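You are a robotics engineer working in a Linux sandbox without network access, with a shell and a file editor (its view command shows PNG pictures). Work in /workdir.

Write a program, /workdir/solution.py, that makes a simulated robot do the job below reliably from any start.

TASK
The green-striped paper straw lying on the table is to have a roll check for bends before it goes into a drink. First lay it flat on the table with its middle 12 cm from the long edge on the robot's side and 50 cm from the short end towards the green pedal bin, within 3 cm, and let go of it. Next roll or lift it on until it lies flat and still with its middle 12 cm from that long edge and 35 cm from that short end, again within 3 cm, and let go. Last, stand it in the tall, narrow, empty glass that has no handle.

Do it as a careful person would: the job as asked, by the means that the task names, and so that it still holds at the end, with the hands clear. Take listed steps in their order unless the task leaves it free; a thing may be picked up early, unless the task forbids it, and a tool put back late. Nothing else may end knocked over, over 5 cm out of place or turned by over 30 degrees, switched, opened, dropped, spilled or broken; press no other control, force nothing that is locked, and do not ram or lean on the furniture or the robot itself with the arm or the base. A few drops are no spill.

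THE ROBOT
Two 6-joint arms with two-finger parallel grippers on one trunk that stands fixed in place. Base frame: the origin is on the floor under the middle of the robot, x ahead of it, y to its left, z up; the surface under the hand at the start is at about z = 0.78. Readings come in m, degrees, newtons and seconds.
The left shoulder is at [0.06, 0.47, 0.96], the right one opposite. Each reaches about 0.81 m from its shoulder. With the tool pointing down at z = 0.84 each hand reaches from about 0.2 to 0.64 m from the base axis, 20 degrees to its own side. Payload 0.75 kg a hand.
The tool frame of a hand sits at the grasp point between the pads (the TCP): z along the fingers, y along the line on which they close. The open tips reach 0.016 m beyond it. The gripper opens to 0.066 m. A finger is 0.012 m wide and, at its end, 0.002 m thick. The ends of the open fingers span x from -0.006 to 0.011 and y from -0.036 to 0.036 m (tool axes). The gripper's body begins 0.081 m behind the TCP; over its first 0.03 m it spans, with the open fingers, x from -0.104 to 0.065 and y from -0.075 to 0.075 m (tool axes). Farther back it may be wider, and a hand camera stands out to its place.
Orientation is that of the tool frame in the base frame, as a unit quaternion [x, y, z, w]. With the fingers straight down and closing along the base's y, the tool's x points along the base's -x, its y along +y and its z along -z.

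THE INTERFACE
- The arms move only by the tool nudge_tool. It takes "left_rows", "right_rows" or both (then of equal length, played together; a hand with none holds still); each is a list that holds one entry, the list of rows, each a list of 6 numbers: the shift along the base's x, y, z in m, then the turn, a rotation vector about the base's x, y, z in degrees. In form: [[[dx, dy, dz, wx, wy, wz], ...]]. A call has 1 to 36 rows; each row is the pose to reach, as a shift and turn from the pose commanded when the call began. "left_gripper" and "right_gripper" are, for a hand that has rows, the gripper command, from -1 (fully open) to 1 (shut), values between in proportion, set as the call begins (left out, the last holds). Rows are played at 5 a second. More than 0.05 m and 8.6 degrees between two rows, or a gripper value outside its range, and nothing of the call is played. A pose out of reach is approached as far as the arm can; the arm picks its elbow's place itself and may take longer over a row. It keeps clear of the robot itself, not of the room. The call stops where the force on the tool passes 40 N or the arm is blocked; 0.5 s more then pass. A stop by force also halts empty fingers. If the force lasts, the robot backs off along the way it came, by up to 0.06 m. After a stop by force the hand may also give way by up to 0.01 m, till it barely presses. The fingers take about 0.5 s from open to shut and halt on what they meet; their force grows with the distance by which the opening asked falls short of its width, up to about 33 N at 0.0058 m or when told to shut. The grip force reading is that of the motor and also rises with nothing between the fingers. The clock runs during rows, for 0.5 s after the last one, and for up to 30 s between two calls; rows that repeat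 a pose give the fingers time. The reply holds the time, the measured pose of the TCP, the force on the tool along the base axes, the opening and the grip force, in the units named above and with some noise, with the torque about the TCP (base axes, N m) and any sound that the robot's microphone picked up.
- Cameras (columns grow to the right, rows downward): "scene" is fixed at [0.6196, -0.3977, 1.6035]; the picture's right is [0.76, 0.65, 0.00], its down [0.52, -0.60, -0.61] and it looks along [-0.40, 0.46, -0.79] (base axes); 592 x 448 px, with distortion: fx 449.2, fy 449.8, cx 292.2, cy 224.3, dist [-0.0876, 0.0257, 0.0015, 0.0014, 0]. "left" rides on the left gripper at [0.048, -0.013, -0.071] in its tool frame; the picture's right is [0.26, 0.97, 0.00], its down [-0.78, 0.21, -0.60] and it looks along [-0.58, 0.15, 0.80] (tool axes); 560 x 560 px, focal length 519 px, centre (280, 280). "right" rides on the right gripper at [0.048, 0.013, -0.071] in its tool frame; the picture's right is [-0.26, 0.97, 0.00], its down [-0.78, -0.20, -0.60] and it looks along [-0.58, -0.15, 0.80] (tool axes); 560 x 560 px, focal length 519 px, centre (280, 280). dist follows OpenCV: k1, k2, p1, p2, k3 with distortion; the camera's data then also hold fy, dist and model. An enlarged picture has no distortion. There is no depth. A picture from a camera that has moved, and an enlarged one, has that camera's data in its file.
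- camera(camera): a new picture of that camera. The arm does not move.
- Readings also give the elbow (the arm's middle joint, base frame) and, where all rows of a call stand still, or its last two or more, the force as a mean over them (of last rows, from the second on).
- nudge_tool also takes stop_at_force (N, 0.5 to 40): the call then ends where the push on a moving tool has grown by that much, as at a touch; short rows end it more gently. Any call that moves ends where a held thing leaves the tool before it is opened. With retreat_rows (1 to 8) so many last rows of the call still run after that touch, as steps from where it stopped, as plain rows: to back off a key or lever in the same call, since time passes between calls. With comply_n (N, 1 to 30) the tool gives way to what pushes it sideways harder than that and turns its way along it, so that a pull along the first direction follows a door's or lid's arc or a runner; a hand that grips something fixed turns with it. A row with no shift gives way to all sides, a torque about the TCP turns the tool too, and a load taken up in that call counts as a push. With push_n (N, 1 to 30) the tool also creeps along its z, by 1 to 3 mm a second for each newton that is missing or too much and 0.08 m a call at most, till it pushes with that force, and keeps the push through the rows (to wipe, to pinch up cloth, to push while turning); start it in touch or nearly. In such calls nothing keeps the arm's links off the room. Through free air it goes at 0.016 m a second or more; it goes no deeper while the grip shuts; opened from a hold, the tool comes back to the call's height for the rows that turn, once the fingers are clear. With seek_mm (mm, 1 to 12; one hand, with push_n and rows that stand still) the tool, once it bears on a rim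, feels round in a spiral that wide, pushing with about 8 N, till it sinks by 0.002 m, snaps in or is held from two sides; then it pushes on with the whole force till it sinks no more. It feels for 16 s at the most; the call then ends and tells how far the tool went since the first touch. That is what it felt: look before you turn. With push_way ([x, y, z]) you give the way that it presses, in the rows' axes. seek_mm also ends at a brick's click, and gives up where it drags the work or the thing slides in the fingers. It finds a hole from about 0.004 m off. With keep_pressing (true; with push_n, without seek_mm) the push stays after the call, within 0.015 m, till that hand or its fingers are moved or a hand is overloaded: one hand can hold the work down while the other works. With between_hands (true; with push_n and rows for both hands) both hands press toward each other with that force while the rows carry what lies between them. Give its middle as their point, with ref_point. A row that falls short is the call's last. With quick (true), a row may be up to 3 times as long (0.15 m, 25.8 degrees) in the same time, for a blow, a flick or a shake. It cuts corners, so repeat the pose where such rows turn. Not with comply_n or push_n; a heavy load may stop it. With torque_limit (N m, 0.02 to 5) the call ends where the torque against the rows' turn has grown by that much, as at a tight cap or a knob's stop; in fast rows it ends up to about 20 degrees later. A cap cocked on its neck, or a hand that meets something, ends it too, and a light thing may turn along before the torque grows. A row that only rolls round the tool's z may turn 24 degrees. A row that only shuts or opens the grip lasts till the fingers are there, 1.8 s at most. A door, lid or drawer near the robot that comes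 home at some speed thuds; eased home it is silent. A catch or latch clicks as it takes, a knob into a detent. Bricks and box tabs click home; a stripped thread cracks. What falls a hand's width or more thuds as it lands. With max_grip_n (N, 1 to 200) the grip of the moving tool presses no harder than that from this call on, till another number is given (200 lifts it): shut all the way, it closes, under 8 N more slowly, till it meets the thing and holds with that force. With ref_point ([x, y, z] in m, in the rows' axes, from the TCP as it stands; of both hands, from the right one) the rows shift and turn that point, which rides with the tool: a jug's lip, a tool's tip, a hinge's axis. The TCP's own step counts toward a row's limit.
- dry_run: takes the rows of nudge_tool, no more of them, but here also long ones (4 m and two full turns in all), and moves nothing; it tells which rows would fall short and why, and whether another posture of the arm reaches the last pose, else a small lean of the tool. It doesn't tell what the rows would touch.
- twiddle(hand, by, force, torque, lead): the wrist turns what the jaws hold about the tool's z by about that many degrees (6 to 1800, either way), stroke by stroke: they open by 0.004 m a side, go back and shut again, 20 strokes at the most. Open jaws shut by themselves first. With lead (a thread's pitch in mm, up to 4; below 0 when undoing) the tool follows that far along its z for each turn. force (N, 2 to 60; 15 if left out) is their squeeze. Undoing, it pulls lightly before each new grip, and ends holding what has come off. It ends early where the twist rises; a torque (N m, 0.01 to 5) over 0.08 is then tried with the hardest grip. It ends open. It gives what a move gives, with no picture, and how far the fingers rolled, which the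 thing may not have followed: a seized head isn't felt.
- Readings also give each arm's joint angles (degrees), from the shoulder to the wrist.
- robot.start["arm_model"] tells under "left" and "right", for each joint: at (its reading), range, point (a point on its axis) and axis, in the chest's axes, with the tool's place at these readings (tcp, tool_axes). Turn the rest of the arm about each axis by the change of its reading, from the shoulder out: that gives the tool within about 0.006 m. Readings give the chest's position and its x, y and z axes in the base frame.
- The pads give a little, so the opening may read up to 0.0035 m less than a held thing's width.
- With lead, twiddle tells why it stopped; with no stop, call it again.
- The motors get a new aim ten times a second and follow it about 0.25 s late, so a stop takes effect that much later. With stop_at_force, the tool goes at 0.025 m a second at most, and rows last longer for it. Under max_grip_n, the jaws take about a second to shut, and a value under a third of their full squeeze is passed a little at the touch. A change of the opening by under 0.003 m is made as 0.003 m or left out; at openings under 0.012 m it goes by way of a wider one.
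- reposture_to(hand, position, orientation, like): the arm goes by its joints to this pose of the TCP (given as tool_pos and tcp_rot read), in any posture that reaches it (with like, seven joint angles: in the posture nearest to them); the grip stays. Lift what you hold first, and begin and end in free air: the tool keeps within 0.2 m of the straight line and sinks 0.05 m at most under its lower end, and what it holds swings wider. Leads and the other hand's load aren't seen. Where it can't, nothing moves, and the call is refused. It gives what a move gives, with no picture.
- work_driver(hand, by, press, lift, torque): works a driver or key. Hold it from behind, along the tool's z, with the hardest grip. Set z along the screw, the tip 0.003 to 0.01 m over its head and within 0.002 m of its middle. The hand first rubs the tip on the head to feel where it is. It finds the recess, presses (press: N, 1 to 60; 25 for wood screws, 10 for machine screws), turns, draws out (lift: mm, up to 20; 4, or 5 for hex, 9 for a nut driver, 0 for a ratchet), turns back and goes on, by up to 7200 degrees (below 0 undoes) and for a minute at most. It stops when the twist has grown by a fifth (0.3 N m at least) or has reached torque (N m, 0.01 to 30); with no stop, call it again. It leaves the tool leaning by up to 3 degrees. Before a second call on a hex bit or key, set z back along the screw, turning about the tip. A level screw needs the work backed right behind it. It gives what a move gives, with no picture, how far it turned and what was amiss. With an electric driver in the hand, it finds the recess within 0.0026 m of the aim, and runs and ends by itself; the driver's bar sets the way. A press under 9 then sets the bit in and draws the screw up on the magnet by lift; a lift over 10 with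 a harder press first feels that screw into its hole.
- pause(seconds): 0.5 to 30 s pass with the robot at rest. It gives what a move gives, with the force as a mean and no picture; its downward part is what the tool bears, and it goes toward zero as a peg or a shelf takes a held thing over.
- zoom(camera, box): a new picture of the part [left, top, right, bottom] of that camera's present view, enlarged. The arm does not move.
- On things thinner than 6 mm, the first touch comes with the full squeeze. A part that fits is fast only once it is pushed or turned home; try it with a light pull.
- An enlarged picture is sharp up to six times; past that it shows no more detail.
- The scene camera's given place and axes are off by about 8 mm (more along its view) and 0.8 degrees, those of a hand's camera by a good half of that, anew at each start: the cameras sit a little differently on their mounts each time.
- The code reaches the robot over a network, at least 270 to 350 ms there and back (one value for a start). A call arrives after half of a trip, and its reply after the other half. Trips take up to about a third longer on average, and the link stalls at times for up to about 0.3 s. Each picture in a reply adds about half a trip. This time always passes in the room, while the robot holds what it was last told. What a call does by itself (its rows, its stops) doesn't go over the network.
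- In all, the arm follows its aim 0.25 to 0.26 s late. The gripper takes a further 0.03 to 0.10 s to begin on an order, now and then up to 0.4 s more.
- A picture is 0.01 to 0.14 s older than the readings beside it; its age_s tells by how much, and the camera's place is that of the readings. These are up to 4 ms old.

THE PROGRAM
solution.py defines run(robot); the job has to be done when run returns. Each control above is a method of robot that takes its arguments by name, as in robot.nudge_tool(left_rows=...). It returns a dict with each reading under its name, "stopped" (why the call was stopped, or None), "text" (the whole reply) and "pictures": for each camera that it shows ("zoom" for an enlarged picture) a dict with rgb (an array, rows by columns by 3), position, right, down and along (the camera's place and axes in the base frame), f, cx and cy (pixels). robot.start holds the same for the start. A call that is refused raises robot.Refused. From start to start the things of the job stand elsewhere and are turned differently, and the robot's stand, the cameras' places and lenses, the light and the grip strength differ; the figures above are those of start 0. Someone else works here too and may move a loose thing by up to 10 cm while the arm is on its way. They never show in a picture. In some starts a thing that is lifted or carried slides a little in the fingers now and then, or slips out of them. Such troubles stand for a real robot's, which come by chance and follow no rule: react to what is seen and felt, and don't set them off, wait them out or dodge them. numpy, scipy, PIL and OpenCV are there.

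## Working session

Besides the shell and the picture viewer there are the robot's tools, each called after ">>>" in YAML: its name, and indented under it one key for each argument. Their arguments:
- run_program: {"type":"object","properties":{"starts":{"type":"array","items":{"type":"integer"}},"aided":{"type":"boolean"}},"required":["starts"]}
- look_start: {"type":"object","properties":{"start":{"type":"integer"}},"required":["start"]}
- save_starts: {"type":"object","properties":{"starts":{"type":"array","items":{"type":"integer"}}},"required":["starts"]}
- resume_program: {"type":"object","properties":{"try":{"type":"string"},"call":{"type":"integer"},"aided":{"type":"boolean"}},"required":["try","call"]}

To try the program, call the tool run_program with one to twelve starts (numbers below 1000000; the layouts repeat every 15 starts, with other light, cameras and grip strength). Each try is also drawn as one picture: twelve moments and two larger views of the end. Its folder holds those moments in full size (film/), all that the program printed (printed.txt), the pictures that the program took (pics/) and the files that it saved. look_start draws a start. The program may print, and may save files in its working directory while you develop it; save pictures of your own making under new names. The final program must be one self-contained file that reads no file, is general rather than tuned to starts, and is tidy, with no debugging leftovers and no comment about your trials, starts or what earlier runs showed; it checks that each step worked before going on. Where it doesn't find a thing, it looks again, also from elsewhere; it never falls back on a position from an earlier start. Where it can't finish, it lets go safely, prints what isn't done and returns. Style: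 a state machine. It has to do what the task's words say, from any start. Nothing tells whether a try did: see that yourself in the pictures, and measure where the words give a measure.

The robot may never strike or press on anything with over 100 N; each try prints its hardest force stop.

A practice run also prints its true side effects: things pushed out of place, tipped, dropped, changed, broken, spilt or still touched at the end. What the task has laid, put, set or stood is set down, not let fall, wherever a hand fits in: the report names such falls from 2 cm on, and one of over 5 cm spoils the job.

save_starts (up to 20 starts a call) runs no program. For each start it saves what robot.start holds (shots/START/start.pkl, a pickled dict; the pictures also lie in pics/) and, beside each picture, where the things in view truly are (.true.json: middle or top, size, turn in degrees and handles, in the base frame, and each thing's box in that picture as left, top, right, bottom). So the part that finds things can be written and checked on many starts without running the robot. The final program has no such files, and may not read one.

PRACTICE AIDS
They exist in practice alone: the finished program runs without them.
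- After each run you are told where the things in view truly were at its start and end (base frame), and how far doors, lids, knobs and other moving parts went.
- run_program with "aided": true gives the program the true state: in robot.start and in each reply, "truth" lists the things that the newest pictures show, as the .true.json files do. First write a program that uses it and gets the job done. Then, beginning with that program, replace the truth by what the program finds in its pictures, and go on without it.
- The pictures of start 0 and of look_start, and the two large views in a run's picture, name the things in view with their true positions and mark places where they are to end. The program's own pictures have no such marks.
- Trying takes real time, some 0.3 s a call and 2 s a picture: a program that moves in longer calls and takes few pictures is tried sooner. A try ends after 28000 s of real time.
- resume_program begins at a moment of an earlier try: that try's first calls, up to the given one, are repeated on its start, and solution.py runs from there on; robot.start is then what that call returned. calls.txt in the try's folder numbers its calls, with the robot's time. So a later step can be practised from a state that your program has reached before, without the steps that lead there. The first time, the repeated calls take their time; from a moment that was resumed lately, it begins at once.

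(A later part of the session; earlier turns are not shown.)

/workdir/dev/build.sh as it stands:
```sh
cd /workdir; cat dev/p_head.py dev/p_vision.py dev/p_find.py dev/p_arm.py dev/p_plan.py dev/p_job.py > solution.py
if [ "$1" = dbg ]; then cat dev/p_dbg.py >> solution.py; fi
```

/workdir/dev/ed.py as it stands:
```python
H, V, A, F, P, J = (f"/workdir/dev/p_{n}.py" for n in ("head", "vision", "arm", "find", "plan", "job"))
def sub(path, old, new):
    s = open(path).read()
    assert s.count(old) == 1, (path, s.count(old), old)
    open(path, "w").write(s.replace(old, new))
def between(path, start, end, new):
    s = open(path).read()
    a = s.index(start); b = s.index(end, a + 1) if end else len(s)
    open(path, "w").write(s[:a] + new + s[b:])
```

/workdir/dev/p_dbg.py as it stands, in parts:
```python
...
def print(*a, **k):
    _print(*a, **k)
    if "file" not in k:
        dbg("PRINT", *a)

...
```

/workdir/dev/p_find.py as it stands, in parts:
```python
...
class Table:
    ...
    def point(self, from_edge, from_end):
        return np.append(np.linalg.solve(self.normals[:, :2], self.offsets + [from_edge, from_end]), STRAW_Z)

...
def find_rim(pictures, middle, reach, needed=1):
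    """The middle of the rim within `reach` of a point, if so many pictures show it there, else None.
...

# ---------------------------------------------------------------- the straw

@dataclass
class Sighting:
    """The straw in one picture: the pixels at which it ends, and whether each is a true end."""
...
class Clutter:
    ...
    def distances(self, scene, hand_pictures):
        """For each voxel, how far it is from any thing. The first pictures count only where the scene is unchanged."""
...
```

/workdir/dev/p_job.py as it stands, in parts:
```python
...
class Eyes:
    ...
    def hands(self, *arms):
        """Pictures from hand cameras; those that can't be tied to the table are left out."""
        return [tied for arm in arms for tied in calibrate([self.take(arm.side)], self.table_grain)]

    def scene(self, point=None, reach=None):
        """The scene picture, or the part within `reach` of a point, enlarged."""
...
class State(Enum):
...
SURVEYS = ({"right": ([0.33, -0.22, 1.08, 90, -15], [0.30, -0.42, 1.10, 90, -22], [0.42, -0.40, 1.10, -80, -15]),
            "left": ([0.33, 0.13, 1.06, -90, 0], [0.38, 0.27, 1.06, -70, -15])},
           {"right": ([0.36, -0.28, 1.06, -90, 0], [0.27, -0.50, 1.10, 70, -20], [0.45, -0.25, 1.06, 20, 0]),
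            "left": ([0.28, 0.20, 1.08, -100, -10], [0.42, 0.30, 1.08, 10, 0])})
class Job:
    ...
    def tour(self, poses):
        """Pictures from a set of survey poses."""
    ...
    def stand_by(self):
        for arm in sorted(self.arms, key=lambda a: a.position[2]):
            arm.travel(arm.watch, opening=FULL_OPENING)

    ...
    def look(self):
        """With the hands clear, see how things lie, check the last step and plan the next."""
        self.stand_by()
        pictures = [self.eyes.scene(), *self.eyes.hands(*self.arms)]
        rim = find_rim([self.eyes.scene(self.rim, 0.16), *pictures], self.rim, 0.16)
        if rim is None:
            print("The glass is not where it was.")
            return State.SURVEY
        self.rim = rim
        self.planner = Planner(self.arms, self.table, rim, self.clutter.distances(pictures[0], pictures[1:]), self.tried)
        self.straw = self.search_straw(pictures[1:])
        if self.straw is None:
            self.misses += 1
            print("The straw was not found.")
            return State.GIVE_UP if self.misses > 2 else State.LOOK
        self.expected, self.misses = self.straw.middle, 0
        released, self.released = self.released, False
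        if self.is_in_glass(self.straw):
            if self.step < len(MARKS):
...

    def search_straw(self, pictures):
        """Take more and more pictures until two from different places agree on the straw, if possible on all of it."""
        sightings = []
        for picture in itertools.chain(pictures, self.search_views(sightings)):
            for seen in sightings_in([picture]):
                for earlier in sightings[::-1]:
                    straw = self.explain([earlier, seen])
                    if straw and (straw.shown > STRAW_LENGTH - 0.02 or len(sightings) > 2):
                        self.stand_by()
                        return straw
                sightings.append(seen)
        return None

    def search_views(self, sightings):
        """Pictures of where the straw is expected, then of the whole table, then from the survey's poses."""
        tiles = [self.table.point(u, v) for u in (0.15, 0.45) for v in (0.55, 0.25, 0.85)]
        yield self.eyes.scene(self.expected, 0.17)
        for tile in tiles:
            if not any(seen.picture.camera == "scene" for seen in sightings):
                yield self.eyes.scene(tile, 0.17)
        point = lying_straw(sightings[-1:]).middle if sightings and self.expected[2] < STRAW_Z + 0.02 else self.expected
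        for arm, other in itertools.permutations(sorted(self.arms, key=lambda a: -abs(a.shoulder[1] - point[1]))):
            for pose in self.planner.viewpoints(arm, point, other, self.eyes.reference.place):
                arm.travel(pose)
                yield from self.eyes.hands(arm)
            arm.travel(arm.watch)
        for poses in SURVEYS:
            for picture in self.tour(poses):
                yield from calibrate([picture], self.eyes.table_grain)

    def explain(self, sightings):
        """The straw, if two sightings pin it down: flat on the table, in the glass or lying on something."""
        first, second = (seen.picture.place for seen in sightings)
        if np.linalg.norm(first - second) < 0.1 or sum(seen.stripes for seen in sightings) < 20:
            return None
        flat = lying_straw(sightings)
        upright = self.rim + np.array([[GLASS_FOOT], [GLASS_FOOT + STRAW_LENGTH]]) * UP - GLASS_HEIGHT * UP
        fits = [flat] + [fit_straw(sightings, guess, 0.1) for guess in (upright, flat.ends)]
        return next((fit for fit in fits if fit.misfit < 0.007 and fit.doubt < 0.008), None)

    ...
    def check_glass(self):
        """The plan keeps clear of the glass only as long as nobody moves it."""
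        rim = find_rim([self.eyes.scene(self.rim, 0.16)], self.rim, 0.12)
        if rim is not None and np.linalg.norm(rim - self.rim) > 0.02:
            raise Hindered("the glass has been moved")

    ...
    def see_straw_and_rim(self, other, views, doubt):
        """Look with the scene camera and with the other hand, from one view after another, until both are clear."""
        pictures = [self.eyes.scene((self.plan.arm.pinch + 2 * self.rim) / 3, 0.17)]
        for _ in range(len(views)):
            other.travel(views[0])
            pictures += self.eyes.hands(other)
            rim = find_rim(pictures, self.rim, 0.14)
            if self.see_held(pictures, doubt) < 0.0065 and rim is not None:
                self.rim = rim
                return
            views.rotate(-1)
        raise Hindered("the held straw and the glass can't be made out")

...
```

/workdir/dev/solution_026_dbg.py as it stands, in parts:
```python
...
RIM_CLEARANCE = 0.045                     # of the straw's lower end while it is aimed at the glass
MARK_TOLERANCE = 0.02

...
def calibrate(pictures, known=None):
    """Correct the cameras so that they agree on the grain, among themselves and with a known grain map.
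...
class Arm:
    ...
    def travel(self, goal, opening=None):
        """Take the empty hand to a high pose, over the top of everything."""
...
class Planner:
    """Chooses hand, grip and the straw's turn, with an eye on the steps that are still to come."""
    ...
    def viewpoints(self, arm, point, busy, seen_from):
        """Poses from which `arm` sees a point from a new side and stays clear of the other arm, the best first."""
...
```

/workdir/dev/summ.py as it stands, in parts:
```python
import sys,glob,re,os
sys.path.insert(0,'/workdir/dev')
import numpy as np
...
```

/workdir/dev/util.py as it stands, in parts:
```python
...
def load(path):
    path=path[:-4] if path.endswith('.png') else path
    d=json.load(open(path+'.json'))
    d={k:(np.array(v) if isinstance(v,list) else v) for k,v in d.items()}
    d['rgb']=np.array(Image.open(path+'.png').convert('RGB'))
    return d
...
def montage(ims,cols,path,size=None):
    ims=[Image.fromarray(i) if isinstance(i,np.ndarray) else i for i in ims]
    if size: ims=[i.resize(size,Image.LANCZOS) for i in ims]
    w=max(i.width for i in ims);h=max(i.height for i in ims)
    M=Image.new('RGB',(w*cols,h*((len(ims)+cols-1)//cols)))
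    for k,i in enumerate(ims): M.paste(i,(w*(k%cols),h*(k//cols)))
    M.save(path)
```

>>> run_program:
  starts: [35,36,37,38,39,40,41,42,43,44,45,46]
  aided: false

```text
start 35: the program ran to its end; ended at 325 s after 236 calls; force stops 0; side effects: none; picture: runs/027_start35/film.png
truly, at the start (base frame, m): paper straw middle [0.438, 0.217, 0.783], turned -90.0 degrees; table front strip top [0.425, 0.35, 0.78], turned -90.0 degrees; tall glass middle [0.496, -0.122, 0.855], turned -129.0 degrees; artificial flower bunch middle [0.694, 0.157, 0.877], turned -90.0 degrees; woven flower basket middle [0.707, 0.165, 0.826], turned -90.0 degrees; clear plastic tub middle [0.7, 0.35, 0.812], turned -88.0 degrees; coconut jelly middle [0.699, 0.35, 0.79]
truly, at the end (base frame, m): paper straw middle [0.502, -0.14, 0.892], turned -56.0 degrees; table front strip top [0.425, 0.35, 0.78], turned -90.0 degrees; tall glass top [0.496, -0.122, 0.794], turned -129.0 degrees; dial middle [0.64, -0.379, 0.828], turned to 0.0 degrees (shut 0.0, open 355.0)
truly, parts that move: dial turns from 0 (shut) to 355 (open) degrees: 0 at the start, 0 to 0 on the way, 0 at the end
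Done: the straw lies 11.8 cm from the edge, 49.8 cm from the end.
Done: the straw lies 12.3 cm from the edge, 35.4 cm from the end.
Done: the straw stands in the glass.

start 36: the program ran to its end; ended at 306 s after 222 calls; force stops 0; side effects: none; picture: runs/027_start36/film.png
truly, at the start (base frame, m): paper straw middle [0.516, 0.046, 0.783], turned -90.0 degrees; table front strip top [0.425, 0.3, 0.78], turned -90.0 degrees; tall glass middle [0.417, -0.204, 0.855], turned 27.0 degrees; artificial flower bunch middle [0.694, 0.108, 0.877], turned -90.0 degrees; woven flower basket middle [0.707, 0.115, 0.826], turned -90.0 degrees; spoon middle [0.67, -0.091, 0.789], turned -4.0 degrees
truly, at the end (base frame, m): paper straw middle [0.42, -0.187, 0.891], turned 69.0 degrees; table front strip top [0.425, 0.3, 0.78], turned -90.0 degrees; tall glass top [0.417, -0.204, 0.794], turned 27.0 degrees; tall glass middle [0.417, -0.204, 0.855], turned 27.0 degrees; dial middle [0.64, -0.361, 0.828], turned to 0.0 degrees (shut 0.0, open 355.0)
truly, parts that move: dial turns from 0 (shut) to 355 (open) degrees: 0 at the start, 0 to 0 on the way, 0 at the end
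Done: the straw lies 12.1 cm from the edge, 50.0 cm from the end.
Done: the straw lies 11.7 cm from the edge, 34.7 cm from the end.
Done: the straw stands in the glass.

start 37: the program ran to its end; ended at 295 s after 217 calls; force stops 0; side effects: none; picture: runs/027_start37/film.png
truly, at the start (base frame, m): paper straw middle [0.414, 0.243, 0.783], turned -90.0 degrees; table front strip top [0.375, 0.35, 0.78], turned -90.0 degrees; tall glass middle [0.406, -0.189, 0.855], turned 159.0 degrees; artificial flower bunch middle [0.644, 0.157, 0.877], turned -90.0 degrees; dial middle [0.59, -0.292, 0.828], turned to 0.0 degrees (shut 0.0, open 355.0); teaspoon middle [0.59, -0.192, 0.787], turned 5.0 degrees; kitchen timer middle [0.59, -0.292, 0.797], turned -90.0 degrees; spoon middle [0.62, -0.022, 0.789], turned -4.0 degrees; woven flower basket middle [0.657, 0.165, 0.826], turned -90.0 degrees; bar spoon middle [0.66, -0.147, 0.784], turned -2.0 degrees; serving spoon middle [0.65, -0.087, 0.791], turned 3.0 degrees; clear plastic tub middle [0.65, 0.35, 0.812], turned -88.0 degrees
truly, at the end (base frame, m): paper straw middle [0.401, -0.205, 0.891], turned 58.0 degrees; table front strip top [0.375, 0.35, 0.78], turned -90.0 degrees; tall glass top [0.406, -0.189, 0.794], turned 159.0 degrees; tall glass middle [0.406, -0.189, 0.855], turned 159.0 degrees; dial middle [0.59, -0.292, 0.828], turned to 0.0 degrees (shut 0.0, open 355.0); kitchen timer middle [0.59, -0.292, 0.797], turned -90.0 degrees
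truly, parts that move: dial turns from 0 (shut) to 355 (open) degrees: 0 at the start, 0 to 0 on the way, 0 at the end
Done: the straw lies 11.6 cm from the edge, 49.9 cm from the end.
Done: the straw lies 12.1 cm from the edge, 34.8 cm from the end.
Done: the straw stands in the glass.

start 38: the program ran to its end; ended at 136 s after 55 calls; force stops 0; side effects: none; picture: runs/027_start38/film.png
truly, at the start (base frame, m): paper straw middle [0.405, 0.245, 0.783], turned -90.0 degrees; table front strip top [0.325, 0.3, 0.78], turned -90.0 degrees; tall glass top [0.308, -0.174, 0.794], turned 73.0 degrees; tall glass middle [0.308, -0.174, 0.855], turned 73.0 degrees; artificial flower bunch middle [0.594, 0.107, 0.877], turned -90.0 degrees; woven flower basket middle [0.607, 0.115, 0.826], turned -90.0 degrees; teaspoon middle [0.54, -0.258, 0.787], turned 5.0 degrees; dial middle [0.54, -0.358, 0.828], turned to 0.0 degrees (shut 0.0, open 355.0); spoon middle [0.57, -0.088, 0.789], turned -4.0 degrees; kitchen timer middle [0.54, -0.358, 0.797], turned -90.0 degrees; clear plastic tub middle [0.6, 0.3, 0.812], turned -88.0 degrees; coconut jelly middle [0.599, 0.3, 0.79]; bar spoon middle [0.61, -0.213, 0.784], turned -2.0 degrees; serving spoon middle [0.6, -0.153, 0.791], turned 3.0 degrees
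truly, at the end (base frame, m): paper straw middle [0.405, 0.245, 0.783], turned -90.0 degrees; table front strip top [0.325, 0.3, 0.78], turned -90.0 degrees; dial middle [0.54, -0.358, 0.828], turned to 0.0 degrees (shut 0.0, open 355.0); tall glass middle [0.308, -0.174, 0.855], turned 73.0 degrees; kitchen timer middle [0.54, -0.358, 0.797], turned -90.0 degrees; teaspoon middle [0.54, -0.258, 0.787], turned 5.0 degrees
truly, parts that move: dial turns from 0 (shut) to 355 (open) degrees: 0 at the start, 0 to 0 on the way, 0 at the end
The glass is not where it was.
The glass is not where it was.
The glass is not where it was.
The table's corner or the glass could not be found.
Not done: lay the straw 50 cm from the short end; lay the straw 35 cm from the short end; stand the straw in the glass

start 39: the program ran to its end; ended at 294 s after 220 calls; force stops 0; side effects: none; picture: runs/027_start39/film.png
truly, at the start (base frame, m): paper straw middle [0.42, 0.108, 0.783], turned -90.0 degrees; table front strip top [0.375, 0.3, 0.78], turned -90.0 degrees; tall glass middle [0.456, -0.153, 0.855], turned 111.0 degrees; dial middle [0.59, -0.344, 0.828], turned to 0.0 degrees (shut 0.0, open 355.0); artificial flower bunch middle [0.644, 0.107, 0.877], turned -90.0 degrees; kitchen timer middle [0.59, -0.344, 0.797], turned -90.0 degrees; teaspoon middle [0.59, -0.244, 0.787], turned 5.0 degrees; woven flower basket middle [0.657, 0.115, 0.826], turned -90.0 degrees; clear plastic tub middle [0.65, 0.3, 0.812], turned -88.0 degrees; coconut jelly middle [0.649, 0.3, 0.79]; bar spoon middle [0.66, -0.199, 0.784], turned -2.0 degrees; spoon middle [0.62, -0.074, 0.789], turned -4.0 degrees; serving spoon middle [0.65, -0.139, 0.791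], turned 3.0 degrees
truly, at the end (base frame, m): paper straw middle [0.46, -0.153, 0.893], turned -56.0 degrees; table front strip top [0.375, 0.3, 0.78], turned -90.0 degrees; tall glass top [0.456, -0.153, 0.794], turned 111.0 degrees; dial middle [0.59, -0.344, 0.828], turned to 0.0 degrees (shut 0.0, open 355.0); tall glass middle [0.456, -0.153, 0.855], turned 111.0 degrees; kitchen timer middle [0.59, -0.344, 0.797], turned -90.0 degrees
truly, parts that move: dial turns from 0 (shut) to 355 (open) degrees: 0 at the start, 0 to 0 on the way, 0 at the end
Done: the straw lies 12.0 cm from the edge, 49.5 cm from the end.
Done: the straw lies 12.1 cm from the edge, 34.4 cm from the end.
Done: the straw stands in the glass.

start 40: the program ran to its end; ended at 335 s after 248 calls; force stops 0; side effects: none; picture: runs/027_start40/film.png
truly, at the start (base frame, m): paper straw middle [0.492, 0.026, 0.783], turned -90.0 degrees; table front strip top [0.375, 0.3, 0.78], turned -90.0 degrees; tall glass middle [0.454, -0.15, 0.855], turned -110.0 degrees; artificial flower bunch middle [0.644, 0.107, 0.877], turned -90.0 degrees; woven flower basket middle [0.657, 0.115, 0.826], turned -90.0 degrees; dial middle [0.622, -0.39, 0.828], turned to 0.0 degrees (shut 0.0, open 355.0); teaspoon middle [0.622, -0.29, 0.787], turned 5.0 degrees; kitchen timer middle [0.622, -0.39, 0.797], turned -90.0 degrees; clear plastic tub middle [0.65, 0.3, 0.812], turned -88.0 degrees; coconut jelly middle [0.649, 0.3, 0.79]
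truly, at the end (base frame, m): paper straw middle [0.445, -0.165, 0.891], turned 60.0 degrees; table front strip top [0.375, 0.3, 0.78], turned -90.0 degrees; tall glass top [0.454, -0.15, 0.794], turned -110.0 degrees; dial middle [0.622, -0.39, 0.828], turned to 0.0 degrees (shut 0.0, open 355.0); tall glass middle [0.454, -0.15, 0.855], turned -110.0 degrees
truly, parts that move: dial turns from 0 (shut) to 355 (open) degrees: 0 at the start, 0 to 0 on the way, 0 at the end
Done: the straw lies 12.0 cm from the edge, 50.0 cm from the end.
Done: the straw lies 12.2 cm from the edge, 34.4 cm from the end.
Done: the straw stands in the glass.

start 41: the program ran to its end; ended at 301 s after 227 calls; force stops 0; side effects: none; picture: runs/027_start41/film.png
truly, at the start (base frame, m): paper straw middle [0.316, 0.257, 0.783], turned -90.0 degrees; table front strip top [0.375, 0.35, 0.78], turned -90.0 degrees; tall glass middle [0.375, -0.215, 0.855], turned 143.0 degrees; artificial flower bunch middle [0.644, 0.158, 0.877], turned -90.0 degrees; dial middle [0.59, -0.297, 0.828], turned to 0.0 degrees (shut 0.0, open 355.0); teaspoon middle [0.59, -0.197, 0.787], turned 5.0 degrees; kitchen timer middle [0.59, -0.297, 0.797], turned -90.0 degrees; woven flower basket middle [0.657, 0.165, 0.826], turned -90.0 degrees; spoon middle [0.62, -0.027, 0.789], turned -4.0 degrees; bar spoon middle [0.66, -0.152, 0.784], turned -2.0 degrees; serving spoon middle [0.65, -0.092, 0.791], turned 3.0 degrees
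truly, at the end (base frame, m): paper straw middle [0.377, -0.213, 0.893], turned -13.0 degrees; table front strip top [0.375, 0.35, 0.78], turned -90.0 degrees; tall glass top [0.375, -0.215, 0.794], turned 143.0 degrees; tall glass middle [0.375, -0.215, 0.855], turned 143.0 degrees; dial middle [0.59, -0.297, 0.828], turned to 0.0 degrees (shut 0.0, open 355.0); kitchen timer middle [0.59, -0.297, 0.797], turned -90.0 degrees
truly, parts that move: dial turns from 0 (shut) to 355 (open) degrees: 0 at the start, 0 to 0 on the way, 0 at the end
Done: the straw lies 11.9 cm from the edge, 50.4 cm from the end.
Done: the straw lies 12.1 cm from the edge, 35.0 cm from the end.
Done: the straw stands in the glass.

start 42: the program ran to its end; ended at 284 s after 206 calls; force stops 0; side effects: none; picture: runs/027_start42/film.png
truly, at the start (base frame, m): paper straw middle [0.432, 0.132, 0.783], turned -90.0 degrees; table front strip top [0.375, 0.3, 0.78], turned -90.0 degrees; tall glass middle [0.456, -0.248, 0.855], turned -17.0 degrees; dial middle [0.59, -0.338, 0.828], turned to 0.0 degrees (shut 0.0, open 355.0); artificial flower bunch middle [0.644, 0.107, 0.877], turned -90.0 degrees; kitchen timer middle [0.59, -0.338, 0.797], turned -90.0 degrees; teaspoon middle [0.59, -0.238, 0.787], turned 5.0 degrees; woven flower basket middle [0.657, 0.115, 0.826], turned -90.0 degrees; clear plastic tub middle [0.65, 0.3, 0.812], turned -88.0 degrees; coconut jelly middle [0.649, 0.3, 0.79]; bar spoon middle [0.66, -0.193, 0.784], turned -2.0 degrees; spoon middle [0.62, -0.068, 0.789], turned -4.0 degrees; serving spoon middle [0.65, -0.133, 0.791], turned 3.0 degrees
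truly, at the end (base frame, m): paper straw middle [0.468, -0.261, 0.891], turned 137.0 degrees; table front strip top [0.375, 0.3, 0.78], turned -90.0 degrees; tall glass top [0.456, -0.248, 0.794], turned -17.0 degrees; tall glass middle [0.456, -0.248, 0.855], turned -17.0 degrees; dial middle [0.59, -0.338, 0.828], turned to 0.0 degrees (shut 0.0, open 355.0); kitchen timer middle [0.59, -0.338, 0.797], turned -90.0 degrees
truly, parts that move: dial turns from 0 (shut) to 355 (open) degrees: 0 at the start, 0 to 0 on the way, 0 at the end
Done: the straw lies 11.7 cm from the edge, 49.9 cm from the end.
Done: the straw lies 11.8 cm from the edge, 35.0 cm from the end.
Done: the straw stands in the glass.

start 43: the program ran to its end; ended at 310 s after 217 calls; force stops 0; side effects: none; picture: runs/027_start43/film.png
truly, at the start (base frame, m): paper straw middle [0.498, 0.128, 0.783], turned -90.0 degrees; table front strip top [0.425, 0.3, 0.78], turned -90.0 degrees; tall glass middle [0.5, -0.198, 0.855], turned -11.0 degrees
truly, at the end (base frame, m): paper straw middle [0.5, -0.196, 0.893], turned 61.0 degrees; table front strip top [0.425, 0.3, 0.78], turned -90.0 degrees; tall glass top [0.5, -0.198, 0.794], turned -11.0 degrees; tall glass middle [0.5, -0.198, 0.855], turned -11.0 degrees; dial middle [0.64, -0.36, 0.828], turned to 0.0 degrees (shut 0.0, open 355.0)
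truly, parts that move: dial turns from 0 (shut) to 355 (open) degrees: 0 at the start, 0 to 0 on the way, 0 at the end
Done: the straw lies 12.0 cm from the edge, 49.6 cm from the end.
Done: the straw lies 12.5 cm from the edge, 35.3 cm from the end.
Done: the straw stands in the glass.

start 44: the program ran to its end; ended at 287 s after 217 calls; force stops 0; side effects: none; picture: runs/027_start44/film.png
truly, at the start (base frame, m): paper straw middle [0.485, 0.132, 0.783], turned -90.0 degrees; table front strip top [0.375, 0.3, 0.78], turned -90.0 degrees; tall glass middle [0.364, -0.196, 0.855], turned -120.0 degrees; artificial flower bunch middle [0.644, 0.108, 0.877], turned -90.0 degrees; woven flower basket middle [0.657, 0.115, 0.826], turned -90.0 degrees; clear plastic tub middle [0.65, 0.3, 0.812], turned -88.0 degrees; spoon middle [0.62, -0.07, 0.789], turned -4.0 degrees; coconut jelly middle [0.649, 0.3, 0.79]
truly, at the end (base frame, m): paper straw middle [0.373, -0.179, 0.891], turned -125.0 degrees; table front strip top [0.375, 0.3, 0.78], turned -90.0 degrees; tall glass top [0.364, -0.196, 0.794], turned -120.0 degrees; tall glass middle [0.364, -0.196, 0.855], turned -120.0 degrees; dial middle [0.59, -0.34, 0.828], turned to 0.0 degrees (shut 0.0, open 355.0); kitchen timer middle [0.59, -0.34, 0.797], turned -90.0 degrees
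truly, parts that move: dial turns from 0 (shut) to 355 (open) degrees: 0 at the start, 0 to 0 on the way, 0 at the end
Done: the straw lies 12.1 cm from the edge, 51.0 cm from the end.
Done: the straw lies 12.2 cm from the edge, 34.5 cm from the end.
Done: the straw stands in the glass.

start 45: the program ran to its end; ended at 321 s after 223 calls; force stops 0; side effects: none; picture: runs/027_start45/film.png
truly, at the start (base frame, m): paper straw middle [0.44, 0.128, 0.783], turned -90.0 degrees; table front strip top [0.325, 0.35, 0.78], turned -90.0 degrees; tall glass middle [0.35, -0.155, 0.855], turned -70.0 degrees; artificial flower bunch middle [0.594, 0.157, 0.877], turned -90.0 degrees; woven flower basket middle [0.607, 0.165, 0.826], turned -90.0 degrees; clear plastic tub middle [0.6, 0.35, 0.812], turned -88.0 degrees; coconut jelly middle [0.599, 0.35, 0.79]; spoon middle [0.57, -0.092, 0.789], turned -4.0 degrees; teaspoon middle [0.54, -0.262, 0.787], turned 5.0 degrees; dial middle [0.54, -0.362, 0.828], turned to 0.0 degrees (shut 0.0, open 355.0); serving spoon middle [0.6, -0.157, 0.791], turned 3.0 degrees; bar spoon middle [0.61, -0.217, 0.784], turned -2.0 degrees
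truly, at the end (base frame, m): paper straw middle [0.334, -0.146, 0.892], turned -24.0 degrees; table front strip top [0.325, 0.35, 0.78], turned -90.0 degrees; tall glass top [0.35, -0.155, 0.794], turned -70.0 degrees; dial middle [0.54, -0.362, 0.828], turned to 0.0 degrees (shut 0.0, open 355.0); kitchen timer middle [0.54, -0.362, 0.797], turned -90.0 degrees; tall glass middle [0.35, -0.155, 0.855], turned -70.0 degrees; clear plastic tub middle [0.6, 0.35, 0.812], turned -88.0 degrees; coconut jelly middle [0.599, 0.35, 0.79]
truly, parts that move: dial turns from 0 (shut) to 355 (open) degrees: 0 at the start, 0 to 0 on the way, 0 at the end
Done: the straw lies 11.9 cm from the edge, 50.4 cm from the end.
Done: the straw lies 12.0 cm from the edge, 35.0 cm from the end.
Done: the straw stands in the glass.

start 46: the program ran to its end; ended at 282 s after 219 calls; force stops 0; side effects: none; picture: runs/027_start46/film.png
truly, at the start (base frame, m): paper straw middle [0.432, 0.273, 0.783], turned -90.0 degrees; table front strip top [0.375, 0.35, 0.78], turned -90.0 degrees; tall glass middle [0.36, -0.192, 0.855], turned 126.0 degrees; artificial flower bunch middle [0.644, 0.157, 0.877], turned -90.0 degrees; woven flower basket middle [0.657, 0.165, 0.826], turned -90.0 degrees; teaspoon middle [0.59, -0.266, 0.787], turned 5.0 degrees; spoon middle [0.62, -0.096, 0.789], turned -4.0 degrees; clear plastic tub middle [0.65, 0.35, 0.812], turned -88.0 degrees; coconut jelly middle [0.649, 0.35, 0.79]; kitchen timer middle [0.59, -0.366, 0.797], turned -90.0 degrees; serving spoon middle [0.65, -0.161, 0.791], turned 3.0 degrees; bar spoon middle [0.66, -0.221, 0.784], turned -2.0 degrees
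truly, at the end (base frame, m): paper straw middle [0.344, -0.185, 0.891], turned -17.0 degrees; table front strip top [0.375, 0.35, 0.78], turned -90.0 degrees; tall glass top [0.36, -0.192, 0.794], turned 126.0 degrees; tall glass middle [0.36, -0.192, 0.855], turned 126.0 degrees; dial middle [0.59, -0.366, 0.828], turned to 0.0 degrees (shut 0.0, open 355.0); kitchen timer middle [0.59, -0.366, 0.797], turned -90.0 degrees
truly, parts that move: dial turns from 0 (shut) to 355 (open) degrees: 0 at the start, 0 to 0 on the way, 0 at the end
Done: the straw lies 12.1 cm from the edge, 49.4 cm from the end.
Done: the straw lies 11.7 cm from the edge, 35.5 cm from the end.
Done: the straw stands in the glass.
```

```bash
cd /workdir; cp solution.py dev/solution_027_dbg.py; ls runs/027_start38/pics/*.png | xargs -n1 basename | tr '\n' ' '; cd dev; python - <<'E'
from util import *
import glob,os
d='/workdir/runs/027_start38/pics/'
fs=sorted(glob.glob(d+'*.png'))
i=[k for k,f in enumerate(fs) if 'zoom' in f][0]
montage([load(f)['rgb'] for f in fs[i-3:i+1]],2,'/tmp/m.png',(540,480))
E
```

```text
000_left.png 000_right.png 000_scene.png 005_left.png 008_left.png 012_right.png 014_right.png 017_right.png 020_scene.png 021_scene.png 022_left.png 023_right.png 024_zoom.png 027_left.png 029_left.png 034_right.png 037_right.png 039_right.png 042_scene.png 043_scene.png 044_left.png 045_right.png 046_zoom.png 049_left.png 051_left.png 055_right.png 057_right.png 061_right.png 064_scene.png 065_scene.png 066_left.png 067_right.png 068_zoom.png 
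```

View /tmp/m.png

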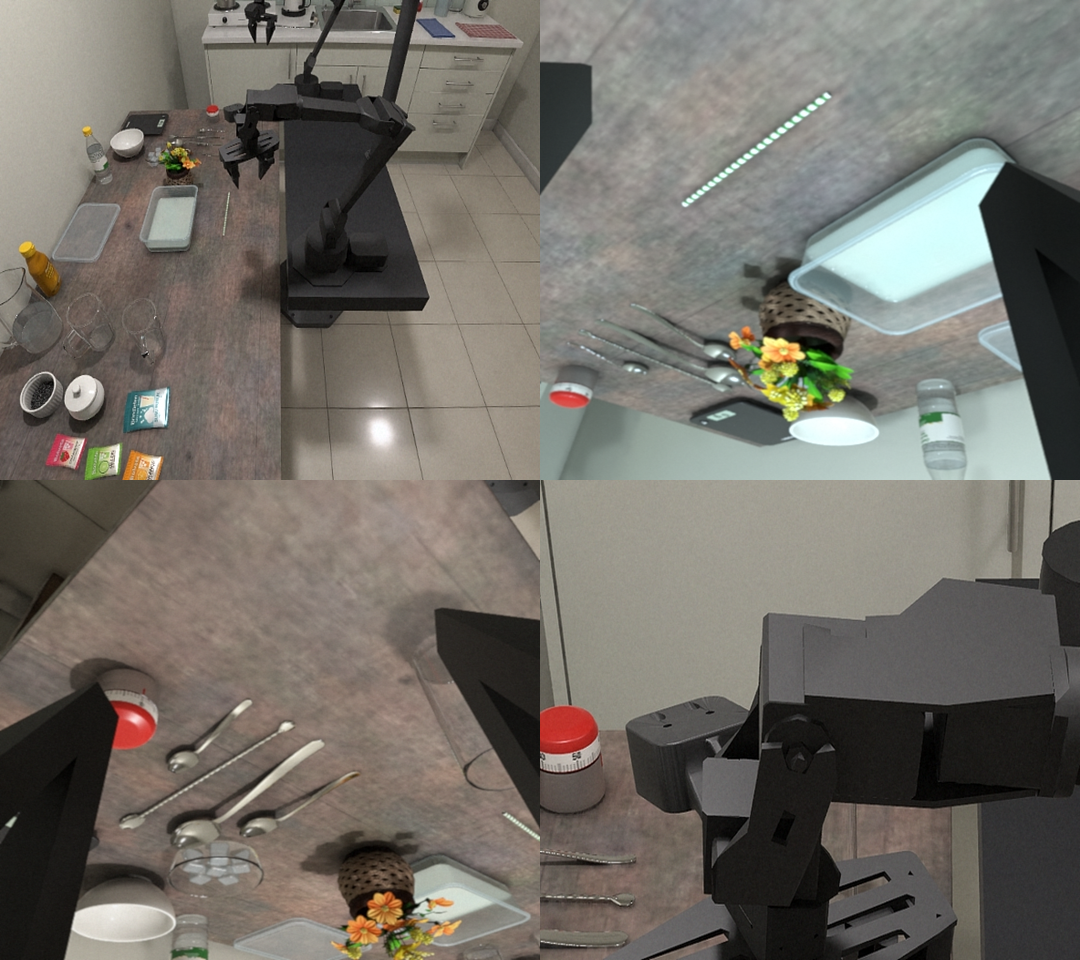

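```bash
cd /workdir; python - <<'E'
import json,glob,numpy as np
seen={}
for f in glob.glob('shots/*/pics/000_scene.json')+glob.glob('runs/*/pics/000_scene.json'):
    s=int(f.split('/')[1].split('start')[-1].split('_')[0]); d=json.load(open(f)); seen[s]=(np.round(d['position'],2),np.round(d['along'],2),round(d['f']))
for s in sorted(seen,key=lambda s:(round(seen[s][0][1],1))): print(s,'L',s%15,*seen[s])
E
```

```text
2 L 2 [ 0.71 -0.57  2.  ] [-0.32  0.44 -0.84] 552
14 L 14 [-0.52 -0.56  1.69] [ 0.68  0.44 -0.58] 552
36 L 6 [ 0.49 -0.58  1.51] [-0.21  0.64 -0.74] 438
27 L 12 [ 0.68 -0.48  1.57] [-0.4   0.5  -0.77] 458
21 L 6 [ 0.73 -0.5   2.04] [-0.3   0.41 -0.86] 541
29 L 14 [ 0.5  -0.5   1.61] [-0.22  0.56 -0.8 ] 420
46 L 1 [ 0.62 -0.5   1.53] [-0.4   0.53 -0.74] 458
8 L 8 [-0.05 -0.44  1.65] [ 0.29  0.57 -0.77] 552
9 L 9 [ 0.73 -0.45  1.56] [-0.41  0.49 -0.77] 472
11 L 11 [ 0.69 -0.37  1.64] [-0.43  0.4  -0.81] 465
25 L 10 [ 0.67 -0.43  1.62] [-0.36  0.48 -0.8 ] 444
13 L 13 [ 0.94 -0.35  2.05] [-0.39  0.33 -0.86] 552
6 L 6 [ 0.73 -0.41  1.64] [-0.36  0.46 -0.81] 443
0 L 0 [ 0.62 -0.4   1.6 ] [-0.4   0.46 -0.79] 449
18 L 3 [ 0.62 -0.37  1.65] [-0.35  0.45 -0.82] 428
32 L 2 [ 0.61 -0.36  1.79] [-0.33  0.35 -0.88] 451
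28 L 13 [ 0.82 -0.43  1.55] [-0.44  0.49 -0.75] 487
45 L 0 [ 0.6  -0.45  1.55] [-0.4   0.51 -0.76] 454
44 L 14 [ 0.51 -0.38  1.73] [-0.26  0.41 -0.87] 402
41 L 11 [-0.08 -0.36  1.67] [ 0.38  0.46 -0.8 ] 544
3 L 3 [ 0.84 -0.3   1.59] [-0.51  0.39 -0.77] 487
23 L 8 [-0.15 -0.31  1.71] [ 0.47  0.33 -0.82] 552
26 L 11 [-0.09 -0.27  1.74] [ 0.33  0.39 -0.86] 490
19 L 4 [ 0.74 -0.33  1.64] [-0.46  0.36 -0.81] 485
30 L 0 [ 0.77 -0.29  1.62] [-0.46  0.4  -0.79] 505
7 L 7 [ 0.63 -0.3   1.72] [-0.36  0.36 -0.86] 429
31 L 1 [ 0.74 -0.26  1.71] [-0.38  0.38 -0.84] 469
20 L 5 [ 0.79 -0.32  1.65] [-0.41  0.41 -0.81] 471
15 L 0 [ 0.72 -0.32  1.62] [-0.39  0.45 -0.8 ] 468
4 L 4 [ 0.63 -0.28  1.75] [-0.37  0.32 -0.87] 457
37 L 7 [ 0.78 -0.28  1.65] [-0.47  0.34 -0.81] 454
39 L 9 [ 0.74 -0.28  1.72] [-0.38  0.34 -0.86] 470
35 L 5 [ 0.36 -0.33  1.76] [-0.01  0.49 -0.87] 402
5 L 5 [ 0.9  -0.24  1.63] [-0.49  0.35 -0.8 ] 497
24 L 9 [ 0.76 -0.23  1.74] [-0.39  0.31 -0.87] 488
22 L 7 [ 0.54 -0.22  1.81] [-0.26  0.33 -0.91] 394
10 L 10 [ 0.83 -0.22  1.71] [-0.4   0.36 -0.84] 481
12 L 12 [ 0.87 -0.22  1.66] [-0.5   0.28 -0.82] 459
16 L 1 [ 0.76 -0.16  1.77] [-0.39  0.29 -0.88] 497
34 L 4 [ 0.83 -0.18  1.71] [-0.49  0.25 -0.84] 450
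42 L 12 [ 0.8  -0.18  1.75] [-0.43  0.24 -0.87] 454
40 L 10 [ 0.88 -0.19  1.69] [-0.47  0.29 -0.83] 523
33 L 3 [ 0.75 -0.12  1.79] [-0.39  0.23 -0.89] 451
1 L 1 [ 0.79 -0.1   1.79] [-0.43  0.19 -0.88] 402
43 L 13 [0.98 0.06 1.77] [-0.53  0.12 -0.84] 449
17 L 2 [0.9  0.84 1.52] [-0.61 -0.53 -0.59] 446
38 L 8 [0.23 1.12 1.61] [ 0.02 -0.69 -0.73] 346
```

```bash
cd /workdir/dev; cat > /tmp/e5.py <<'E'
import sys; sys.path.insert(0,'/workdir/dev')
from ed import *
sub(F,'''

# ---------------------------------------------------------------- the straw
''','''

def follow_rim(pictures, known):
    """The rim once more, or None. One picture can confirm its place; it takes two to establish a new one."""
    rim = find_rim(pictures, known, RIM_SEARCH)
    if rim is None or np.linalg.norm(rim - known) < 0.015:
        return rim
    return find_rim(pictures, known, RIM_SEARCH, needed=2)


# ---------------------------------------------------------------- the straw
''')
sub(H,"MARK_TOLERANCE = 0.02","RIM_SEARCH = 0.16                         # around the glass's last place, in case someone has moved it\nMARK_TOLERANCE = 0.02")
between(J,"        rim = find_rim([self.eyes.scene(self.rim, 0.16), *pictures], self.rim, 0.16)","        self.straw = self.search_straw",'''        self.planner = Planner(self.arms, self.table, self.rim, self.clutter.distances(pictures[0], pictures[1:]), self.tried)
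        rim = self.search_glass(pictures[1:])
        if rim is None:
            print("The glass is not where it was.")
            return State.SURVEY
        self.rim = self.planner.rim = rim
''')
sub(J,'''    def search_straw(self, pictures):''','''    def search_glass(self, pictures):
        """Take more and more pictures until they show the rim."""
        for picture in itertools.chain([self.eyes.scene(self.rim, RIM_SEARCH)], self.views_of(self.rim)):
            pictures = [*pictures, picture]
            rim = follow_rim(pictures, self.rim)
            if rim is not None:
                self.stand_by()
                return rim
        return None

    def search_straw(self, pictures):''')
between(J,"        for arm, other in itertools.permutations(","    def explain(",'''        yield from self.views_of(point)
        for poses in SURVEYS:
            for picture in self.tour(poses):
                yield from calibrate([picture], self.eyes.table_grain)

    def views_of(self, point):
        """Pictures of a point from several sides, by one hand after the other."""
        for arm, other in itertools.permutations(sorted(self.arms, key=lambda a: -abs(a.shoulder[1] - point[1]))):
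            for pose in self.planner.viewpoints(arm, point, other, self.eyes.reference.place):
                arm.travel(pose)
                yield from self.eyes.hands(arm)
            arm.travel(arm.watch)

''')
sub(J,"rim = find_rim([self.eyes.scene(self.rim, 0.16)], self.rim, 0.12)","rim = find_rim([self.eyes.scene(self.rim, RIM_SEARCH)], self.rim, RIM_SEARCH)")
sub(J,"rim = find_rim(pictures, self.rim, 0.14)","rim = follow_rim(pictures, self.rim)")
E
python /tmp/e5.py; cd ..; sh dev/build.sh dbg; python dev/summ.py 27 | sed -E 's/SUR0 LOO[0-9]+ //' | cut -c1-200
```

```text
s35 L5: l/-0.03/0 PIC20 LAY60 LOO83 "lies 11.8, 49.8" r/0.072/20 PIC91 LAY145 LOO166 "lies 12.3, 35.4" r/-0.072/0 PIC173 STA210 LOO228 "stands in the glass."
s36 L6: r/0.072/20/sw PIC21 LAY60 LOO77 "lies 12.1, 50.0" r/0.072/20 PIC83 LAY120 LOO140 "lies 11.7, 34.7" r/-0.072/-10 PIC146 STA195 LOO214 "stands in the glass."
s37 L7: l/0.0/0 PIC20 LAY61 LOO81 "lies 11.6, 49.9" l/0.072/10 PIC88 LAY125 LOO146 "lies 12.1, 34.8" r/0.072/10 PIC154 STA188 LOO205 "stands in the glass."
s38 L8: "The glass is not where it was." SUR19 LOO32 "The glass is not where it was." SUR36 LOO49 "The glass is not where it was." SUR53 "The table's corner or the glass could not be found." GIV53 "No
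s39 L9: l/-0.03/-10 PIC21 LAY57 LOO80 "lies 12.0, 49.5" l/0.072/20 PIC88 LAY133 LOO155 "lies 12.1, 34.4" r/-0.072/0 PIC163 STA199 LOO213 "stands in the glass."
s40 L10: l/-0.072/30/sw PIC20 LAY74 LOO100 "lies 12.0, 50.0" l/0.072/20 PIC108 LAY142 LOO166 "lies 12.2, 34.4" r/-0.072/0 PIC174 STA225 LOO241 "stands in the glass."
s41 L11: l/0.0/0 PIC20 LAY52 LOO78 "lies 11.9, 50.4" l/0.072/10 PIC85 LAY129 LOO152 "lies 12.1, 35.0" r/0.072/10 PIC160 STA198 LOO214 "stands in the glass."
s42 L12: l/-0.06/0 PIC21 LAY56 LOO76 "lies 11.7, 49.9" l/0.072/20 PIC83 LAY123 LOO140 "lies 11.8, 35.0" r/0.072/10 PIC148 STA182 LOO198 "stands in the glass."
s43 L13: l/-0.072/-20 PIC20 LAY47 LOO68 "lies 12.0, 49.6" r/0.072/10 PIC76 LAY119 LOO141 "lies 12.5, 35.3" r/-0.072/-10 PIC147 STA193 LOO208 "stands in the glass."
s44 L14: l/-0.072/-10/sw PIC20 LAY49 LOO86 "lies 12.1, 51.0" l/0.072/20 PIC93 LAY127 LOO149 "lies 12.2, 34.5" r/-0.072/-10 PIC157 STA194 LOO209 "stands in the glass."
s45 L0: l/-0.072/10/sw PIC23 LAY60 LOO81 "lies 11.9, 50.4" l/-0.072/-10 PIC92 LAY136 LOO160 "lies 12.0, 35.0" r/-0.072/10 PIC168 STA196 LOO215 "stands in the glass."
s46 L1: l/0.0/0 PIC22 LAY59 LOO84 "lies 12.1, 49.4" l/0.06/10 PIC92 LAY122 LOO147 "lies 11.7, 35.5" r/-0.072/10 PIC154 STA195 LOO211 "stands in the glass."
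```

>>> run_program:
  starts: [38,17,14]
  aided: true

```text
start 38: the program ran to its end; ended at 1811 s after 1172 calls; force stops 0; side effects: none; picture: runs/028_start38/film.png
truly, at the start (base frame, m): paper straw middle [0.405, 0.245, 0.783], turned -90.0 degrees; table front strip top [0.325, 0.3, 0.78], turned -90.0 degrees; tall glass top [0.308, -0.174, 0.794], turned 73.0 degrees; tall glass middle [0.308, -0.174, 0.855], turned 73.0 degrees; artificial flower bunch middle [0.594, 0.107, 0.877], turned -90.0 degrees; woven flower basket middle [0.607, 0.115, 0.826], turned -90.0 degrees; teaspoon middle [0.54, -0.258, 0.787], turned 5.0 degrees; dial middle [0.54, -0.358, 0.828], turned to 0.0 degrees (shut 0.0, open 355.0); spoon middle [0.57, -0.088, 0.789], turned -4.0 degrees; kitchen timer middle [0.54, -0.358, 0.797], turned -90.0 degrees; clear plastic tub middle [0.6, 0.3, 0.812], turned -88.0 degrees; coconut jelly middle [0.599, 0.3, 0.79]; bar spoon middle [0.61, -0.213, 0.784], turned -2.0 degrees; serving spoon middle [0.6, -0.153, 0.791], turned 3.0 degrees
truly, at the end (base frame, m): paper straw middle [0.317, -0.084, 0.783], turned 17.0 degrees; table front strip top [0.325, 0.3, 0.78], turned -90.0 degrees; tall glass top [0.308, -0.174, 0.794], turned 73.0 degrees; dial middle [0.54, -0.358, 0.828], turned to 0.0 degrees (shut 0.0, open 355.0); tall glass middle [0.308, -0.174, 0.855], turned 73.0 degrees; kitchen timer middle [0.54, -0.358, 0.797], turned -90.0 degrees; clear plastic tub middle [0.6, 0.3, 0.812], turned -88.0 degrees; coconut jelly middle [0.599, 0.3, 0.79]
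truly, parts that move: dial turns from 0 (shut) to 355 (open) degrees: 0 at the start, 0 to 0 on the way, 0 at the end
Done: the straw lies 12.0 cm from the edge, 49.6 cm from the end.
LAY: something is in the way under the straw
Done: the straw lies 12.5 cm from the edge, 36.0 cm from the end.
STAND: the held straw and the glass can't be made out
STAND: the held straw and the glass can't be made out
STAND: the held straw and the glass can't be made out
STAND: the held straw and the glass can't be made out
STAND: the held straw and the glass can't be made out
STAND: the held straw and the glass can't be made out
STAND: the held straw and the glass can't be made out
Not done: stand the straw in the glass

start 17: the program ran to its end; ended at 338 s after 240 calls; force stops 0; side effects: none; picture: runs/028_start17/film.png
truly, at the start (base frame, m): paper straw middle [0.373, 0.083, 0.783], turned -90.0 degrees; table front strip top [0.325, 0.25, 0.78], turned -90.0 degrees; tall glass top [0.393, -0.282, 0.794], turned -74.0 degrees; tall glass middle [0.393, -0.282, 0.855], turned -74.0 degrees; artificial flower bunch middle [0.594, 0.057, 0.877], turned -90.0 degrees; dial middle [0.57, -0.44, 0.828], turned to 0.0 degrees (shut 0.0, open 355.0); kitchen timer middle [0.57, -0.44, 0.797], turned -90.0 degrees; woven flower basket middle [0.607, 0.065, 0.826], turned -90.0 degrees; teaspoon middle [0.57, -0.34, 0.787], turned 5.0 degrees; clear plastic tub middle [0.6, 0.25, 0.812], turned -88.0 degrees; coconut jelly middle [0.599, 0.25, 0.79]; bar spoon middle [0.64, -0.295, 0.784], turned -2.0 degrees; spoon middle [0.6, -0.17, 0.789], turned -4.0 degrees; serving spoon middle [0.63, -0.235, 0.791], turned 3.0 degrees
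truly, at the end (base frame, m): paper straw middle [0.377, -0.282, 0.891], turned -7.0 degrees; table front strip top [0.325, 0.25, 0.78], turned -90.0 degrees; tall glass top [0.393, -0.282, 0.794], turned -74.0 degrees; tall glass middle [0.393, -0.282, 0.855], turned -74.0 degrees; dial middle [0.57, -0.44, 0.828], turned to 0.0 degrees (shut 0.0, open 355.0); kitchen timer middle [0.57, -0.44, 0.797], turned -90.0 degrees; glass mug middle [0.562, 0.682, 0.846], turned 110.0 degrees; teaspoon middle [0.57, -0.34, 0.787], turned 5.0 degrees
truly, parts that move: dial turns from 0 (shut) to 355 (open) degrees: 0 at the start, 0 to 0 on the way, 0 at the end
Done: the straw lies 12.1 cm from the edge, 49.7 cm from the end.
Done: the straw lies 12.1 cm from the edge, 35.1 cm from the end.
Done: the straw stands in the glass.

start 14: the program ran to its end; ended at 306 s after 226 calls; force stops 0; side effects: none; picture: runs/028_start14/film.png
truly, at the start (base frame, m): paper straw middle [0.485, 0.132, 0.783], turned -90.0 degrees; table front strip top [0.375, 0.3, 0.78], turned -90.0 degrees; tall glass top [0.364, -0.196, 0.794], turned -120.0 degrees; tall glass middle [0.364, -0.196, 0.855], turned -120.0 degrees; dial middle [0.59, -0.34, 0.828], turned to 0.0 degrees (shut 0.0, open 355.0); kitchen timer middle [0.59, -0.34, 0.797], turned -90.0 degrees; teaspoon middle [0.59, -0.24, 0.787], turned 5.0 degrees; artificial flower bunch middle [0.644, 0.108, 0.877], turned -90.0 degrees; bar spoon middle [0.66, -0.195, 0.784], turned -2.0 degrees; spoon middle [0.62, -0.07, 0.789], turned -4.0 degrees; serving spoon middle [0.65, -0.135, 0.791], turned 3.0 degrees; woven flower basket middle [0.657, 0.115, 0.826], turned -90.0 degrees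; clear plastic tub middle [0.65, 0.3, 0.812], turned -88.0 degrees; coconut jelly middle [0.649, 0.3, 0.79]
truly, at the end (base frame, m): paper straw middle [0.365, -0.2, 0.893], turned 152.0 degrees; table front strip top [0.375, 0.3, 0.78], turned -90.0 degrees; tall glass top [0.364, -0.196, 0.794], turned -120.0 degrees; tall glass middle [0.364, -0.196, 0.855], turned -120.0 degrees; dial middle [0.59, -0.34, 0.828], turned to 0.0 degrees (shut 0.0, open 355.0); kitchen timer middle [0.59, -0.34, 0.797], turned -90.0 degrees
truly, parts that move: dial turns from 0 (shut) to 355 (open) degrees: 0 at the start, 0 to 0 on the way, 0 at the end
Done: the straw lies 12.0 cm from the edge, 49.9 cm from the end.
Done: the straw lies 12.6 cm from the edge, 34.6 cm from the end.
Done: the straw stands in the glass.
```

>>> save_starts:
  starts: [200,201,202,203,204,205,206,207,208,209,210,211,212,213,214,215,216,217,218,219]

```text
shots/200: start.pkl, pics/000_scene.true.json, pics/000_right.true.json, pics/000_left.true.json
shots/201: start.pkl, pics/000_scene.true.json, pics/000_right.true.json, pics/000_left.true.json
shots/202: start.pkl, pics/000_scene.true.json, pics/000_right.true.json, pics/000_left.true.json
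shots/203: start.pkl, pics/000_scene.true.json, pics/000_right.true.json, pics/000_left.true.json
shots/204: start.pkl, pics/000_scene.true.json, pics/000_right.true.json, pics/000_left.true.json
shots/205: start.pkl, pics/000_scene.true.json, pics/000_right.true.json, pics/000_left.true.json
shots/206: start.pkl, pics/000_scene.true.json, pics/000_right.true.json, pics/000_left.true.json
shots/207: start.pkl, pics/000_scene.true.json, pics/000_right.true.json, pics/000_left.true.json
shots/208: start.pkl, pics/000_scene.true.json, pics/000_right.true.json, pics/000_left.true.json
shots/209: start.pkl, pics/000_scene.true.json, pics/000_right.true.json, pics/000_left.true.json
shots/210: start.pkl, pics/000_scene.true.json, pics/000_right.true.json, pics/000_left.true.json
shots/211: start.pkl, pics/000_scene.true.json, pics/000_right.true.json, pics/000_left.true.json
shots/212: start.pkl, pics/000_scene.true.json, pics/000_right.true.json, pics/000_left.true.json
shots/213: start.pkl, pics/000_scene.true.json, pics/000_right.true.json, pics/000_left.true.json
shots/214: start.pkl, pics/000_scene.true.json, pics/000_right.true.json, pics/000_left.true.json
shots/215: start.pkl, pics/000_scene.true.json, pics/000_right.true.json, pics/000_left.true.json
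shots/216: start.pkl, pics/000_scene.true.json, pics/000_right.true.json, pics/000_left.true.json
shots/217: start.pkl, pics/000_scene.true.json, pics/000_right.true.json, pics/000_left.true.json
shots/218: start.pkl, pics/000_scene.true.json, pics/000_right.true.json, pics/000_left.true.json
shots/219: start.pkl, pics/000_scene.true.json, pics/000_right.true.json, pics/000_left.true.json
```

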